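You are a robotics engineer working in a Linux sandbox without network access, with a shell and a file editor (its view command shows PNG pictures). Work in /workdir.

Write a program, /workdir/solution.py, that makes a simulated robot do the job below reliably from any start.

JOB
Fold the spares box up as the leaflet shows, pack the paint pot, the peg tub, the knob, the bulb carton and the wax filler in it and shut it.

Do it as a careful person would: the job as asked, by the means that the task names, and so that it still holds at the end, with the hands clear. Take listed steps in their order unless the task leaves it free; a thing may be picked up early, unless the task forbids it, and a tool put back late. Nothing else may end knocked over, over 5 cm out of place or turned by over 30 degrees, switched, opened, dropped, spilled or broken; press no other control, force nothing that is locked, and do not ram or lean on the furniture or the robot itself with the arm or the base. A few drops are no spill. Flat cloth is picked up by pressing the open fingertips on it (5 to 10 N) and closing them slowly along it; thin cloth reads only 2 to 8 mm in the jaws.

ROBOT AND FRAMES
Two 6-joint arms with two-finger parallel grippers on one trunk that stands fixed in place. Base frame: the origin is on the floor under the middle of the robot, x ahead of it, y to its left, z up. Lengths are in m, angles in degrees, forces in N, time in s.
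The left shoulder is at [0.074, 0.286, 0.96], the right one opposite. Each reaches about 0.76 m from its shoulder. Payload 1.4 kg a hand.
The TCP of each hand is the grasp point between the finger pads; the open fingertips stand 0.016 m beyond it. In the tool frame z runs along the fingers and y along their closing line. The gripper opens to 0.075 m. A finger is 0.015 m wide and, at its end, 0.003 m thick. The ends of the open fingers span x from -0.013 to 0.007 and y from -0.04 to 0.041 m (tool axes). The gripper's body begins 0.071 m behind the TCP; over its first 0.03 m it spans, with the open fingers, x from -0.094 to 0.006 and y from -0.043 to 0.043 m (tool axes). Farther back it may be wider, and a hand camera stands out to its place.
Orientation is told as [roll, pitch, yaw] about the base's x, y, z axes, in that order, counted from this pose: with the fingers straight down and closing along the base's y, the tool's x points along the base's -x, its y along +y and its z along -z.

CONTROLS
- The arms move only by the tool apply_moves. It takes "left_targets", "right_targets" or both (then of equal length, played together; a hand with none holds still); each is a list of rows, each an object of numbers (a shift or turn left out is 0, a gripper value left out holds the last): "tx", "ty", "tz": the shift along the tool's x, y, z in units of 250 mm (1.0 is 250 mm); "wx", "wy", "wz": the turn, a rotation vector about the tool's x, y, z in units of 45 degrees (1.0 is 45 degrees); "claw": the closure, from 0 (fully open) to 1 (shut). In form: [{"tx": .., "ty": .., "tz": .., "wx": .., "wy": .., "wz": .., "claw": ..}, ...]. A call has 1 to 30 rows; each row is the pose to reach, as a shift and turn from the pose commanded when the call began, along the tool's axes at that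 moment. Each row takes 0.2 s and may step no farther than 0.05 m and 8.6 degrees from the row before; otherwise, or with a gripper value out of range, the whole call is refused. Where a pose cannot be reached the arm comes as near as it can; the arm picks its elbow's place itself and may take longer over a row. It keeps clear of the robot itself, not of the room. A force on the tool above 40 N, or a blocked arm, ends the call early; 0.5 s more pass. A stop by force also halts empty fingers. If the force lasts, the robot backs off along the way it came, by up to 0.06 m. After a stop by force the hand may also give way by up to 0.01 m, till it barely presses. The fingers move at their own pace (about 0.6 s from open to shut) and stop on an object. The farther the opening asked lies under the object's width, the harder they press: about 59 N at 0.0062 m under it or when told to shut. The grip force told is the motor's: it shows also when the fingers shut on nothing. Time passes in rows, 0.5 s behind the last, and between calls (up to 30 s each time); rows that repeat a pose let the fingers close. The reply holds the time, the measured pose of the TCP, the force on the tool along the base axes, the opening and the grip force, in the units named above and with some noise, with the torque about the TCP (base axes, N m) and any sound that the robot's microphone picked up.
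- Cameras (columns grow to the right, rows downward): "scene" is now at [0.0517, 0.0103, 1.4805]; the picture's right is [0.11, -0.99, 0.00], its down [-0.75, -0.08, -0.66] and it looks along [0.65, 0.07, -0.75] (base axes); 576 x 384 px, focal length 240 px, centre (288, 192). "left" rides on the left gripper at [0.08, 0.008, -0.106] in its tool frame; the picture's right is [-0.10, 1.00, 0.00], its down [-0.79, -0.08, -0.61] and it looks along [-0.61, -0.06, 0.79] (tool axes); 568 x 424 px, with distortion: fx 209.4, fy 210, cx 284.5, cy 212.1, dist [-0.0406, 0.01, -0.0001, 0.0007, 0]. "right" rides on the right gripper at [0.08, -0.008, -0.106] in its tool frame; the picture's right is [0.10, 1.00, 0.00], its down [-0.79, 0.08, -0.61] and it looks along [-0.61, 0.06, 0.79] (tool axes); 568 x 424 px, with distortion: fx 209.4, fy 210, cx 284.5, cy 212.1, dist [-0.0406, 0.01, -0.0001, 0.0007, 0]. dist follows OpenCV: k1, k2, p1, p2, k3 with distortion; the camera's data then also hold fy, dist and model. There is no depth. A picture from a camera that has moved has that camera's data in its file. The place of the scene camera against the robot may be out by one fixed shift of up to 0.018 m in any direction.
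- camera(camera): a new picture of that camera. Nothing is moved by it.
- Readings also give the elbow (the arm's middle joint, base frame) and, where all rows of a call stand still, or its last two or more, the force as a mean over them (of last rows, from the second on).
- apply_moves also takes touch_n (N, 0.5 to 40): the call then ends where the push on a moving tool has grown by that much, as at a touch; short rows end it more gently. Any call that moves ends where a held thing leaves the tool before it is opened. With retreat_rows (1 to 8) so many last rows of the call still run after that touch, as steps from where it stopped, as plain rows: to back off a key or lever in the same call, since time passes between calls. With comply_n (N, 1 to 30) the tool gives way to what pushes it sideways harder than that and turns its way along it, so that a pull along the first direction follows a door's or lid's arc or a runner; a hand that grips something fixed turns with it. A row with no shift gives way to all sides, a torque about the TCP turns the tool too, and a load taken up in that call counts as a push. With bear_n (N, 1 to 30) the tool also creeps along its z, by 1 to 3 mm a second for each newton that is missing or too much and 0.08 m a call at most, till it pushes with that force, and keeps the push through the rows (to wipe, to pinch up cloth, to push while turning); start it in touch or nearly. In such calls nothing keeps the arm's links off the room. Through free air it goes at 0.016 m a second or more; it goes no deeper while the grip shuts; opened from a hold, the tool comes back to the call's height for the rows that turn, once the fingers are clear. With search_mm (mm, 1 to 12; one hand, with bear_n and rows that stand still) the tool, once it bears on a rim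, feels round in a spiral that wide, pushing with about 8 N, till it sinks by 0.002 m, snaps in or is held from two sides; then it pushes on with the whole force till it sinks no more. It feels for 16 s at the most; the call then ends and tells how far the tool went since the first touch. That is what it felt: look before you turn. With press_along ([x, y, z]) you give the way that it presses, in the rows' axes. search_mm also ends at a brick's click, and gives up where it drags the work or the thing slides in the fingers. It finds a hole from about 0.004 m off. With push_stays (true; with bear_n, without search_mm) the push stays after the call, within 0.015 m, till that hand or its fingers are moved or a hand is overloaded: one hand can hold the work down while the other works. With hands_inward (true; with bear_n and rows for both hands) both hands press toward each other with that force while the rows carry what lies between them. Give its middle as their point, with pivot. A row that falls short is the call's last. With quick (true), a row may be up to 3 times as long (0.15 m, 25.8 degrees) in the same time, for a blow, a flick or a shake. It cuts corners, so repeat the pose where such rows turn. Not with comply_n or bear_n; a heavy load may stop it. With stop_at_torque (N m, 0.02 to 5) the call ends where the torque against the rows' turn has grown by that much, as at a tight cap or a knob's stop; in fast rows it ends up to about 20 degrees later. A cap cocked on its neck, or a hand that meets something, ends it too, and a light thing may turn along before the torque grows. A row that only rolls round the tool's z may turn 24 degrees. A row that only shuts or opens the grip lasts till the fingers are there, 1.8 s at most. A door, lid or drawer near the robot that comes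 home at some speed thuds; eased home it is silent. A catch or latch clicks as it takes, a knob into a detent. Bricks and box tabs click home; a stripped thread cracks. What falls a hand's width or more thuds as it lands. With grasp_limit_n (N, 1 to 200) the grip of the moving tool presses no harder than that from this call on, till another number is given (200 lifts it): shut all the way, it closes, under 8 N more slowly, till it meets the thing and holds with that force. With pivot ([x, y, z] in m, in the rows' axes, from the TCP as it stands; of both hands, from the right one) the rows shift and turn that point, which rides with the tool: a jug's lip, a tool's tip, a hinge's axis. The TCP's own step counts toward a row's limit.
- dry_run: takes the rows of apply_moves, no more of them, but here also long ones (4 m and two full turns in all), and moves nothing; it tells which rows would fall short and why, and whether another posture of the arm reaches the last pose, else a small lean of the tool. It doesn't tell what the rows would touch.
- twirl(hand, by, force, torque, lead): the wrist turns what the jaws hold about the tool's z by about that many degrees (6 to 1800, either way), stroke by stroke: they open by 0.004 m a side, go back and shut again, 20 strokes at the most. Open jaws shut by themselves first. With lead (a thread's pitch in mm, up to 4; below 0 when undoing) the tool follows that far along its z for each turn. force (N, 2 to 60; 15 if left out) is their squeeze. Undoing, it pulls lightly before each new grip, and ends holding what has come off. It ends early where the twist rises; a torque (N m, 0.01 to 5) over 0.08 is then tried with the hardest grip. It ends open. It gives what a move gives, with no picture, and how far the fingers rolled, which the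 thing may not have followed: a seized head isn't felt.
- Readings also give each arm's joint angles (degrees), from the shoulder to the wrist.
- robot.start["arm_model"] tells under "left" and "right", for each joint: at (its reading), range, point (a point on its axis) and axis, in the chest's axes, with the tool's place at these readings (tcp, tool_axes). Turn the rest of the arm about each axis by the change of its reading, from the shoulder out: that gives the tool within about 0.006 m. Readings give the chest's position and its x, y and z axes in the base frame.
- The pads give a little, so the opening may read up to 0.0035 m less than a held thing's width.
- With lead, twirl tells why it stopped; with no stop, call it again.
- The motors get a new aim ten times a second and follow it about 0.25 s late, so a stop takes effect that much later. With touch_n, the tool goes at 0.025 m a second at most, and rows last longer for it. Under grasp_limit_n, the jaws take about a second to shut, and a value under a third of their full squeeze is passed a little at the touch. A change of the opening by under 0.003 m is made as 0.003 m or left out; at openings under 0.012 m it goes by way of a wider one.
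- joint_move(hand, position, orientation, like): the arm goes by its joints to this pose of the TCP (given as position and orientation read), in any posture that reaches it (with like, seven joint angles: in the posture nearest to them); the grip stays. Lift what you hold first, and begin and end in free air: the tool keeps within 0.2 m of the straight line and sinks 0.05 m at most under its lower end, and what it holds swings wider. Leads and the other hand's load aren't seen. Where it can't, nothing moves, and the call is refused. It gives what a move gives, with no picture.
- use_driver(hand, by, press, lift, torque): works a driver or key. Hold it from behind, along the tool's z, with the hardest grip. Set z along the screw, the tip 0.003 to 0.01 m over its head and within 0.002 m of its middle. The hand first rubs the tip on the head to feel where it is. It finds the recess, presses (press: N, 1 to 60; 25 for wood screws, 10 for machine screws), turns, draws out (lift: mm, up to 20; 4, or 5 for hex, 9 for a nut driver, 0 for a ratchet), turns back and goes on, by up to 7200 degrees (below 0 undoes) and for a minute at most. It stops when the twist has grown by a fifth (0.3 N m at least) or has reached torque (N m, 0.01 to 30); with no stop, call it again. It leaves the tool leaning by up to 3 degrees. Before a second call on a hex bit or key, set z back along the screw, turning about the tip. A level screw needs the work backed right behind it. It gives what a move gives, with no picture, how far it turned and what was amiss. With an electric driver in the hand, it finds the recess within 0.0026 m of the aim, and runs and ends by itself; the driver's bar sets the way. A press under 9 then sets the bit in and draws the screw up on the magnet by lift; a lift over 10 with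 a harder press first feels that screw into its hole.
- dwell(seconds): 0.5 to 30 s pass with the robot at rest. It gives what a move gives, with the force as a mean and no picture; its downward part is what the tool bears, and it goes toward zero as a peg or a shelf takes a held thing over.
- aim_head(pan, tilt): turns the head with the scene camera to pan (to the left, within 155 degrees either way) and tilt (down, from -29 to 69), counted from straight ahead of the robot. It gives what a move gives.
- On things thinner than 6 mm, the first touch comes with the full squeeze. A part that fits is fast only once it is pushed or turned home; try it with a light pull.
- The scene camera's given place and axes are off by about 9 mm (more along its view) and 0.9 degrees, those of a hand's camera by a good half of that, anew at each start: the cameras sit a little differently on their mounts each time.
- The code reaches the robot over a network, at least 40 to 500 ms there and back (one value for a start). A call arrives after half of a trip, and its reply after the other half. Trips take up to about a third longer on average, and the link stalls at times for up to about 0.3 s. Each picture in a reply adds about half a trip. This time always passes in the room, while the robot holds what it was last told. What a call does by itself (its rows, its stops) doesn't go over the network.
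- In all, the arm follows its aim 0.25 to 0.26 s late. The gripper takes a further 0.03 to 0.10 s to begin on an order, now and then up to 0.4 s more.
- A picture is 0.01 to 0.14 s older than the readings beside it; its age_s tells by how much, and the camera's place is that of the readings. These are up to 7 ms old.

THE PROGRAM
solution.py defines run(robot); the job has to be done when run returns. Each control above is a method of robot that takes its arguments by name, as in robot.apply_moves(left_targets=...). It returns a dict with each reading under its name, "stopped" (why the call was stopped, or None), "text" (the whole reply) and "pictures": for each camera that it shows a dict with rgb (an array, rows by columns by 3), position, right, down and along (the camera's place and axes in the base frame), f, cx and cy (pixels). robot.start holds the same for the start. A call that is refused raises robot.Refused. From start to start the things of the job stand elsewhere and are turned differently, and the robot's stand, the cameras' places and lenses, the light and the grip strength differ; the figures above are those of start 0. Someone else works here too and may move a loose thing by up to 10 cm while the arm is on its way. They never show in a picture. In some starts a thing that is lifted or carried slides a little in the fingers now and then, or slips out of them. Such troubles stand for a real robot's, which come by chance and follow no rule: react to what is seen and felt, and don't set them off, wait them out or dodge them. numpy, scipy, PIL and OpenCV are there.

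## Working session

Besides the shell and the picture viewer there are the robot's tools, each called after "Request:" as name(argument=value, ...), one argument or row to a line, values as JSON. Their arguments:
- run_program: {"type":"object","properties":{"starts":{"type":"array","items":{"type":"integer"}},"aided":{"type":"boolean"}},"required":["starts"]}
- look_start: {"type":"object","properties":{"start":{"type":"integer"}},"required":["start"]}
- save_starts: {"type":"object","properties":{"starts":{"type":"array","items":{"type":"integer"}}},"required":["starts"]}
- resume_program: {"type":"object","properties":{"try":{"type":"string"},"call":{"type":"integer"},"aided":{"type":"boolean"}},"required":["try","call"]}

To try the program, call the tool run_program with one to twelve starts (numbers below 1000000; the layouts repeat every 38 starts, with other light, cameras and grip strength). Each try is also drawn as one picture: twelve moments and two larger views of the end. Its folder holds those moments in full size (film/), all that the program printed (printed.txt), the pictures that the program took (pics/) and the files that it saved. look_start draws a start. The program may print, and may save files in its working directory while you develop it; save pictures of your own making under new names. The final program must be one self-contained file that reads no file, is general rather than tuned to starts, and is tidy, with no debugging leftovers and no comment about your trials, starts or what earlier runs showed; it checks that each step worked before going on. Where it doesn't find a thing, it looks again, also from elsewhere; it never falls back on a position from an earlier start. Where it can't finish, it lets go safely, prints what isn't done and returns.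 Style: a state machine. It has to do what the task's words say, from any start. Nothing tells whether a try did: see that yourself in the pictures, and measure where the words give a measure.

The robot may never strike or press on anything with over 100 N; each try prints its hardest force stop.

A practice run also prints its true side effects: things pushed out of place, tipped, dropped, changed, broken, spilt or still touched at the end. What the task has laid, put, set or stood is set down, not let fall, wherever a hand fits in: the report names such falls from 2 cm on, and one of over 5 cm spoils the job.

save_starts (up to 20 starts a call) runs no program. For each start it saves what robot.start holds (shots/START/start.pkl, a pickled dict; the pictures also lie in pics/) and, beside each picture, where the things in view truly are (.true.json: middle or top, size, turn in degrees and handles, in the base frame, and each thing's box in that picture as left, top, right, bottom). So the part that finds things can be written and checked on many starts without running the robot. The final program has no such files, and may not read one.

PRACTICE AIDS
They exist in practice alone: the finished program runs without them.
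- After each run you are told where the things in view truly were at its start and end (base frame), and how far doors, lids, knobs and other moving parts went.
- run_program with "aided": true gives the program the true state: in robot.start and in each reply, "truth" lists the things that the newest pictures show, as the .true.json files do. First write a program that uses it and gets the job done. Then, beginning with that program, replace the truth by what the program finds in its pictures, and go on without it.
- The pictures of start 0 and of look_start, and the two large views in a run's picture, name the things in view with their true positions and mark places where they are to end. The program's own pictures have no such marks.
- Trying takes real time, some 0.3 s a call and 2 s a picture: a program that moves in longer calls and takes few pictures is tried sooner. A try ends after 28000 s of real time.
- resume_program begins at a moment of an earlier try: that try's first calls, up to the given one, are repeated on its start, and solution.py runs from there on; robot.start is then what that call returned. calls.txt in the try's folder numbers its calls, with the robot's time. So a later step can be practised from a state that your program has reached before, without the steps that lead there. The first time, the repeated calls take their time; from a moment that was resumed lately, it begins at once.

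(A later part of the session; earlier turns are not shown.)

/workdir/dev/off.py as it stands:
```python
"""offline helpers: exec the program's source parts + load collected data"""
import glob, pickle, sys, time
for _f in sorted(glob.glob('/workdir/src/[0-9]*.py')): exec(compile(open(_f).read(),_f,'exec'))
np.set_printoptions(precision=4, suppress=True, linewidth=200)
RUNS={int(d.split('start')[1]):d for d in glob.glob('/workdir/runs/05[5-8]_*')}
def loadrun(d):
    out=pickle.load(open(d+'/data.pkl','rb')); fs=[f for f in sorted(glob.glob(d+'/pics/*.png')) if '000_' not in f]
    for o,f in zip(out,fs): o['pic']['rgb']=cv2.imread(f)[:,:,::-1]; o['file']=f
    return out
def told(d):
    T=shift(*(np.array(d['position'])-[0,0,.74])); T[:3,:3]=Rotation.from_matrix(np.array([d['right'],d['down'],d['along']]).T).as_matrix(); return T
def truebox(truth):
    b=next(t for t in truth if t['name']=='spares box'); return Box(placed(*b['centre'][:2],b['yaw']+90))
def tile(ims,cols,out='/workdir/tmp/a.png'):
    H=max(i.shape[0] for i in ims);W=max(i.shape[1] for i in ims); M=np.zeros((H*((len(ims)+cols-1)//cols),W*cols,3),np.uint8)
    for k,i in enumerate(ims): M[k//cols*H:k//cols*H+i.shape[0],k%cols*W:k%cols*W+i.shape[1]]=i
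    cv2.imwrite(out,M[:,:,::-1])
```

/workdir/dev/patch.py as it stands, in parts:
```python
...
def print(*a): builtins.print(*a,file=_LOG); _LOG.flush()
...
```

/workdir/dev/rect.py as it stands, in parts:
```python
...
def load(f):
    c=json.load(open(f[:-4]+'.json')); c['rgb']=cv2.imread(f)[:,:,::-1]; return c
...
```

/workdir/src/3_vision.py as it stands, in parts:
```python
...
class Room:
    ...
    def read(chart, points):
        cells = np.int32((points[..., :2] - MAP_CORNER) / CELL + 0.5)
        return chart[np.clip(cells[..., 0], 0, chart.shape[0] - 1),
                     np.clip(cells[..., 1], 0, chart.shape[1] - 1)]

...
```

```bash
cd /workdir; cat > tmp/b1.py <<'EOF'
exec(open('dev/off.py').read())
import glob,json
from PIL import Image
for k in (0,30,33):
    S=pickle.load(open('shots/%d/start.pkl'%k,'rb'))
for run in ('089_start71','089_start41','089_start62'):
    d='runs/'+run; L=pickle.load(open(d+'/looks.pkl','rb')); l=[l for l in L if l['kind']=='inspect'][1]; p=[p for p in l['pics'] if p['side'] is None][0]
    P=[x.split() for x in open(d+'/piclist.txt')]; F=[f for f in sorted(glob.glob(d+'/pics/*.png'),key=lambda f:int(f.split('/')[-1].split('_')[0])) if '/000_' not in f][-len(P):]
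    im=np.array(Image.open(F[p['index']]).convert('RGB')).astype(float).mean(2); out=[]
    for col in (200,288,370):
        g=np.diff(im[215:300,col-3:col+4].mean(1)); row=215+g.argmin()+.5
        ray=p['pose'][:3,:3]@[(col-p['cx'])/p['f'],(row-p['cy'])/p['fy'],1]; o=p['pose'][:3,3]
        out.append([np.round((o+ray*(z-o[2])/ray[2])[:2],3).tolist() for z in (.115,.135)])
    print(run,out)
EOF
python3 tmp/b1.py; dev/pic 089_start71 202-204,220-226 -c 3 -s 0.8
```

```text
089_start71 [[[0.16, 0.187], [0.156, 0.181]], [[0.163, 0.005], [0.159, 0.005]], [[0.242, -0.174], [0.235, -0.168]]]
089_start41 [[[0.202, 0.203], [0.197, 0.196]], [[0.215, -0.002], [0.209, -0.002]], [[0.215, -0.196], [0.209, -0.19]]]
089_start62 [[[0.194, 0.199], [0.189, 0.192]], [[0.193, -0.003], [0.187, -0.003]], [[0.193, -0.192], [0.188, -0.185]]]
```

View /workdir/tmp/a.png

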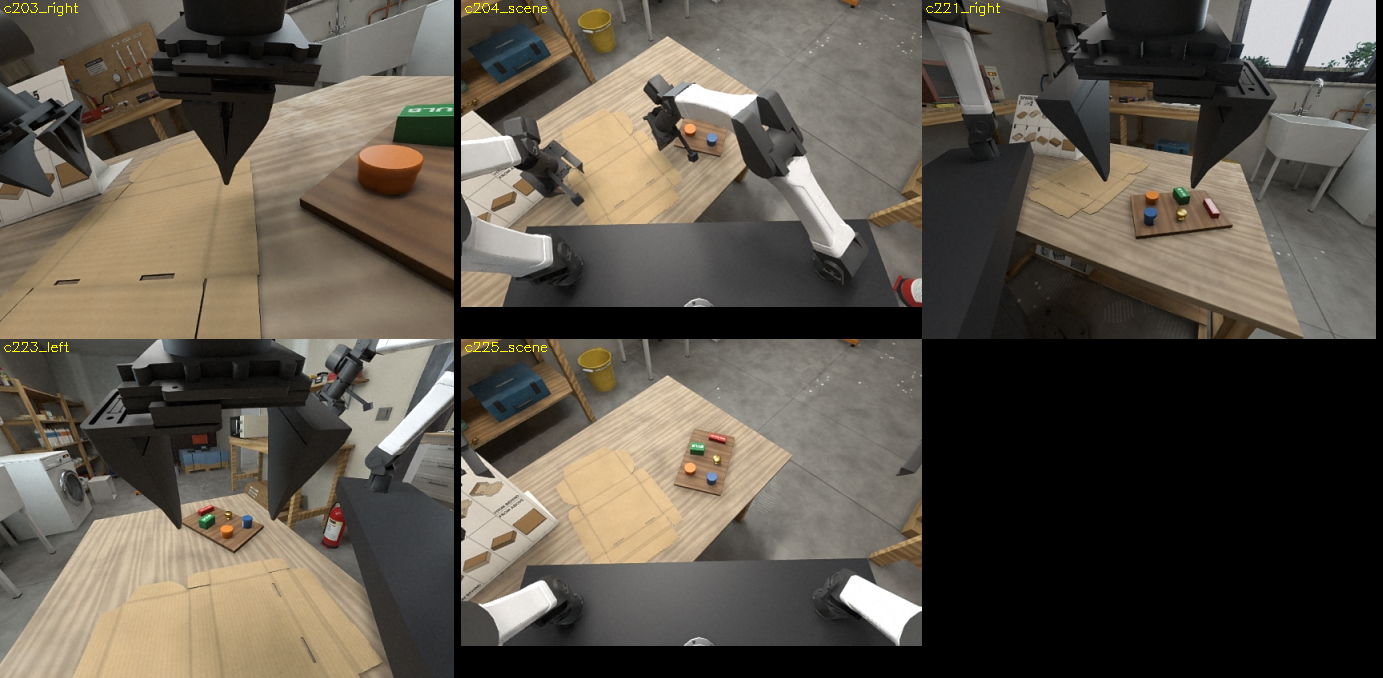

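```bash
cd /workdir && wc -l src/*.py
```

```text
   272 src/1_geometry.py
   142 src/2_box.py
   352 src/3_vision.py
   113 src/3b_spares.py
   231 src/4_rig.py
   274 src/5_plan.py
   131 src/5b_packplan.py
   428 src/6_folds.py
   205 src/7_performer.py
   128 src/8_packer.py
   238 src/9_job.py
  2514 total
```

```bash
cd /workdir && cat src/5_plan.py
```

```text
# ---------------------------------------------------------------------------------------------
# Planning: where the box has to lie for a step, and how the arms get to their poses
# ---------------------------------------------------------------------------------------------

AMPLE, ENOUGH, SCANT = 0.028, 0.012, 0.002  # room to spare
PLACES = np.array(list(itertools.product(span(0.27, 0.55, 0.02), span(-0.16, 0.28, 0.02),
                                         span(-48, 104, 8))))
NEARBY = np.array(list(itertools.product(span(-0.02, 0.02, 0.005), span(-0.02, 0.02, 0.005),
                                         span(-8, 8, 2))))


def leaning(side, lean=0.0, pitch=0.0, yaw=0.0):
    """A hand that leans out to one side, its fingers pitched forward, turned about their line."""
    return turn(X, -side * lean) @ turn(Y, -pitch) @ turn(Z, yaw) @ DOWN


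def parked_pose(side):
    """Out of the scene camera's view of the table."""
    return shift(0.275, 0.455 * side, 0.315) @ turn(Z, 35 * side) @ leaning(side, pitch=35)


def watching_pose(side):
    """Out of the way, with the hand's camera on the place where the box is worked on."""
    return shift(0.36, 0.03 + 0.27 * side, 0.27) @ turn(Z, -60 * side) @ leaning(side, pitch=25)


def facing_pose(side):
    """Another view of that place, from nearer the robot."""
    return shift(0.34, 0.03 + 0.17 * side, 0.3) @ turn(Z, -25 * side) @ leaning(side, pitch=35)


def distance_between(places, place):
    change = places - place
    return np.hypot(change[..., 0], change[..., 1]) + 0.003 * abs(change[..., 2])


class Rehearsal:
    """Takes the place of a Performer to note the poses that a step needs, in the box frame."""

    def __init__(self, box):
        self.box = box.changed(pose=np.eye(4))
        self.hands, self.gaps, self.moments = {}, {}, []

    def angle(self, name):
        return self.box.angles[name]

    def expect(self, angles):
        self.box = self.box.changed(angles)

    def move(self, side, poses, gap=None, step=None):
        self.gaps[side] = self.gaps.get(side, FULL_GAP) if gap is None else gap
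        self.moments += [(side, pose, self.gaps[side], self.hands.get(-side))
                         for pose in poses[:-1:3] + poses[-1:]]
        self.hands[side] = poses[-1]

    def reach(self, side, pose, gap):
        self.move(side, [pose], gap)

    def leave(self, side):
        self.hands.pop(side, None)

    def tip(self, side):
        return self.hands[side][:3, 3]

    def table_offset(self, side, pose):
        return 0.0

    def jaws(self, side, gap, force=None):
        self.gaps[side] = gap

    def grip(self, side, reads):
        self.gaps[side] = reads[1]

    def heard(self, sound):
        return True

    def pinch(self, side, gap):
        return True

    def push(self, side, poses, forces, step=None):
        self.move(side, poses)

    def lever(self, side, path, stride, most):
        self.move(side, path[::4] + path[-1:])

    def steer(self, side, path, most, gap=None):
        self.move(side, path, gap)

    def press(self, side, pose, force=None):
        self.move(side, [pose])

    def _pass(self, *arguments, **options):
        """What happens without a change of pose needs no rehearsal."""

    look = wait = arrived = _pass
    sink = press


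class Planner:
    def __init__(self, rig, room):
        self.arms, self.camera_seats, self.room = rig.arms, rig.camera_seats, room
        self.tried = collections.Counter()  # how often each step has been made in each style

    def box_room(self, box, poses):
        """How much room the box has, folded as it is, at each of these poses."""
        points = carry(poses, box.changed(pose=np.eye(4)).edges()[0][::4])
        floor = carry(poses, BLANK.corners[0])
        on_table = np.minimum(Room.read(self.room.on_table, points).min(-1) + 0.075,
                              Room.read(self.room.on_table, floor).min(-1) + 0.015)
        return np.minimum(on_table, 1.5 * self.room.clearance(points, np.zeros(points.shape[-2])))

    def arm_room(self, side, poses, other_poses, hand=hand_balls(0.05)):
        """How much room an arm has at each of these poses, beside the other arm at its own."""
        joints, room = self.arms[side].reach(poses)
        balls = self.arms[side].balls(joints)
        other_balls = self.arms[-side].balls(self.arms[-side].reach(other_poses)[0])
        middles = carry(poses, hand[:, :3])
        over_table = np.where(middles[..., 2] < 0.008, Room.read(self.room.on_table, middles), 1)
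        return np.min([room, trunk_clearance(*balls) - 0.004, ball_clearance(*balls, *other_balls) - 0.008,
                       self.room.clearance(middles, hand[:, 3]), over_table.min(-1)], 0)

    def step_room(self, moments, poses, room, least):
        """The least room during a step, for the box at each pose; exact only above `least`."""
        room = np.minimum(room, AMPLE)
        mixed = sorted(enumerate(moments), key=lambda entry: entry[0] % 7)
        for thorough, (_, (side, hand, gap, other)) in itertools.product((False, True), mixed):
            alive = np.flatnonzero(room > least)
            if not len(alive):
                break
            if thorough:
                beside = parked_pose(-side) if other is None else poses[alive] @ other
                found = self.arm_room(side, poses[alive] @ hand, beside, hand_balls(gap))
            else:
                found = self.arms[side].reach(poses[alive] @ hand)[1]
            room[alive] = np.minimum(room[alive], found)
        return room

    def choose(self, step, styles, box, places):
        """The best of these places and styles for a step: its room, the place and the style."""
        poses = placed(*places.T)
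        free = self.box_room(box, poses)
        effort = 0.012 * distance_between(places, place_of(box.pose))
        best = (-0.02, -0.02, places[0], None)
        for ranks in sorted(itertools.product(*(range(len(ways)) for ways in styles.values())), key=sum):
            style = {name: ways[rank] for (name, ways), rank in zip(styles.items(), ranks)}
            doubt = 0.005 * self.tried[step, *style.values()]
            cost = effort + 0.0012 * sum(ranks) + doubt
            if best[0] + cost.min() < AMPLE:
                rehearsal = Rehearsal(box)
                step(rehearsal, **style)
                room = self.step_room(rehearsal.moments, poses, free, best[0] + cost)
                k = (room - cost).argmax()
                if room[k] - cost[k] > best[0]:
                    best = (room[k] - cost[k], room[k] - doubt, places[k], style)
        return best[1:]

    def best_place(self, step, styles, box):
        """Where and how a step is best made: on a coarse grid, then on a fine one round that."""
        room, place, style = self.choose(step, styles, box, PLACES)
        if room < AMPLE - 0.008:
            return self.choose(step, styles, box, place + NEARBY)
        return room, place, style

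    def calibration_views(self, side, blank, count=8):
        """Hand poses, as unlike as may be, from which the hand's camera sees most of the blank."""
        arm = self.arms[side]
        x, y, z, lean, pitch, yaw = np.random.default_rng(0).uniform(
            [0.25, -0.15, 0.09, -50, -10, -100], [0.52, 0.28, 0.22, 50, 45, 100], (6000, 6)).T
        poses = np.concatenate([[raised(watching_pose(side), 0.0), shift(0.36, 0.15 * side, 0.28) @ leaning(side, pitch=25)],
                                shift(x, y, z) @ leaning(side, lean, pitch, yaw)])
        marks = carry(blank.pose, np.array(list(itertools.product((-0.17, -0.07, 0.07, 0.26), (-0.12, 0.12), [0]))))
        right, down, along = np.moveaxis(carry(inv(poses @ self.camera_seats[side]), marks), -1, 0)
        seen = ((abs(right) < 1.25 * along) & (abs(down) < 0.95 * along)).sum(-1)
        good = ((seen >= 7) & (self.arm_room(side, poses, parked_pose(-side)) > 0.035)
                & (carry(poses, HAND_BALLS[:, :3])[..., 2].min(-1) > 0.11))
        good[:2] = True
        poses = poses[good]
        joints, chosen = arm.reach(poses)[0], [1, 0]
        apart = norm((joints[:, None] - joints) * [1.5, 1.5, 1.5, 1, 1, 0.7], axis=-1)
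        while len(chosen) < count:
            chosen.append(apart[chosen].min(0).argmax())
        tour = [chosen.pop(0)]
        while chosen:
            tour.append(chosen.pop(apart[tour[-1], chosen].argmin()))
        return poses[tour]

    def slide_path(self, box, goal):
        """Places that lead the box to the goal, well clear of everything on the table."""
        start = place_of(box.pose)
        at_ends = self.box_room(box, placed(*np.array([start, goal]).T))
        vias = PLACES[self.box_room(box, placed(*PLACES.T)) > min(ENOUGH, *at_ends)]
        vias = vias[np.argsort(distance_between(vias, start) + distance_between(vias, goal))]
        rated = []
        for via in [(start + goal) / 2, *vias[::1 + len(vias) // 1500]]:
            path = np.vstack([np.linspace(start, via, 9)[:-1], np.linspace(via, goal, 9)])
            wanted = np.minimum(0.04, np.min([room - 0.006 + 0.15 * distance_between(path, end)
                                              for room, end in zip(at_ends, (start, goal))], 0))
            short = max(0, (wanted - self.box_room(box, placed(*path.T))).max())
            rated.append((short + 0.02 * distance_between(np.array([start, goal]), via).sum(), path))
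            if not short:
                break
        return min(rated, key=lambda entry: entry[0])[1]

    def keeping_hold(self, side, hold, box, path, pad):
        """For how many places of a path a hand can keep a hold on the box, and how good it is."""
        poses, hand = placed(*path.T), hand_balls(FULL_GAP if pad else 0.04)
        room = np.min([self.arm_room(side, poses @ pose, parked_pose(-side), hand)
                       for pose in (backed(hold, 0.06), off_edge(side, hold, 0) if pad else hold)], 0)
        body = carry(box.pose @ hold, HAND_BALLS[:, :3])
        room = np.minimum.accumulate(room * (box.clearance(body, HAND_BALLS[:, 3]) > 0.012))
        count = int((room > SCANT).sum())
        worth = min(room[count - 1], AMPLE)
        if pad:
            ways = unit(np.gradient((poses @ hold)[:, :3, 3], axis=0))
            worth -= 0.025 * max(0.1, self.arms[side].digging(poses @ hold, ways).max())
        return count, worth

    def slide_holds(self, box, path):
        """What leads the box farthest along a path: one hand on a wall, or else both hands on the
        blank's edges. Returns the holds, what the jaws should read, and the path as far as that."""
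        def best(side, holds, pad):
            rated = [self.keeping_hold(side, hold, box, path, pad) for hold in holds]
            rank = max(range(len(holds)), key=lambda k: (rated[k][0], rated[k][1] - 3e-4 * k))
            return *rated[rank], holds[rank]

        options = []
        for (holds, reads), side in itertools.product(wall_holds(box), SIDE_NAME):
            count, worth, hold = best(side, holds, False)
            options.append((count, worth, {side: hold}, reads))
        for along in () if options else (0.04, 0, 0.09, -0.05, -0.1):
            styles = list(itertools.product((10, 25, -20), (15, 0, 30, -15, -30)))
            counts, worths, holds = zip(*(
                best(side, [pad_on_edge(side, along, pitch, twist=twist) for twist, pitch in styles], True)
                for side in SIDE_NAME))
            options.append((min(counts), min(worths) - 0.02 * abs(along - 0.04), dict(zip(SIDE_NAME, holds)), None))
        count, _, holds, reads = max(options, key=lambda option: option[:2])
        if count < 3:
            raise Setback('no hand can slide the box')
        return holds, reads, path[:count]

    def route(self, side, start, goal, other_joints, box, load=np.zeros((0, 4))):
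        """Joint angles that lead an arm from start to goal, clear of everything."""
        arm = self.arms[side]
        other = self.arms[-side].balls(other_joints)
        hand = np.vstack([hand_balls(FULL_GAP), load])

        def room(joints):
            balls = arm.balls(joints)
            middles = carry(arm.true_pose(joints), hand[:, :3])
            return np.min([trunk_clearance(*balls), ball_clearance(*balls, *other),
                           self.room.clearance(middles, hand[:, 3]), box.clearance(middles, hand[:, 3]),
                           (middles[..., 2] - hand[:, 3]).min(-1)], 0)

        def via(pose):
            return np.clip(arm.reach(pose)[0], JOINT_RANGE[0] + 4, JOINT_RANGE[1] - 4)

        ends = [[[]] + [[via(shift(x, 0, z) @ arm.true_pose(end))]
                        for x, z in ((0, 0.05), (0, 0.11), (0.04, 0.17))] for end in (start, goal)]
        middles = [[], [via(raised(watching_pose(side), 0.04))]]
        routes = [first + middle + last + [goal]
                  for first, middle, last in itertools.product(ends[0], middles, ends[1])]
        routes.sort(key=lambda route: abs(np.diff([start] + route, axis=0))[:, :5].sum())
        at_ends, rated = room(np.array([start, goal])), []
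        for route in routes:
            joints = np.vstack([np.linspace(a, b, 14) for a, b in zip([start] + route, route)])
            places = arm.links(joints)[-1][:, :3, 3]
            from_ends = norm(places - places[[0, -1], None], axis=-1)
            wanted = np.minimum((at_ends[:, None] - 0.003 + 0.1 * from_ends).min(0), 0.025)
            rated.append((room(joints) - wanted).min())
            if rated[-1] >= 0:
                break
        return routes[int(np.argmax(rated))]
```

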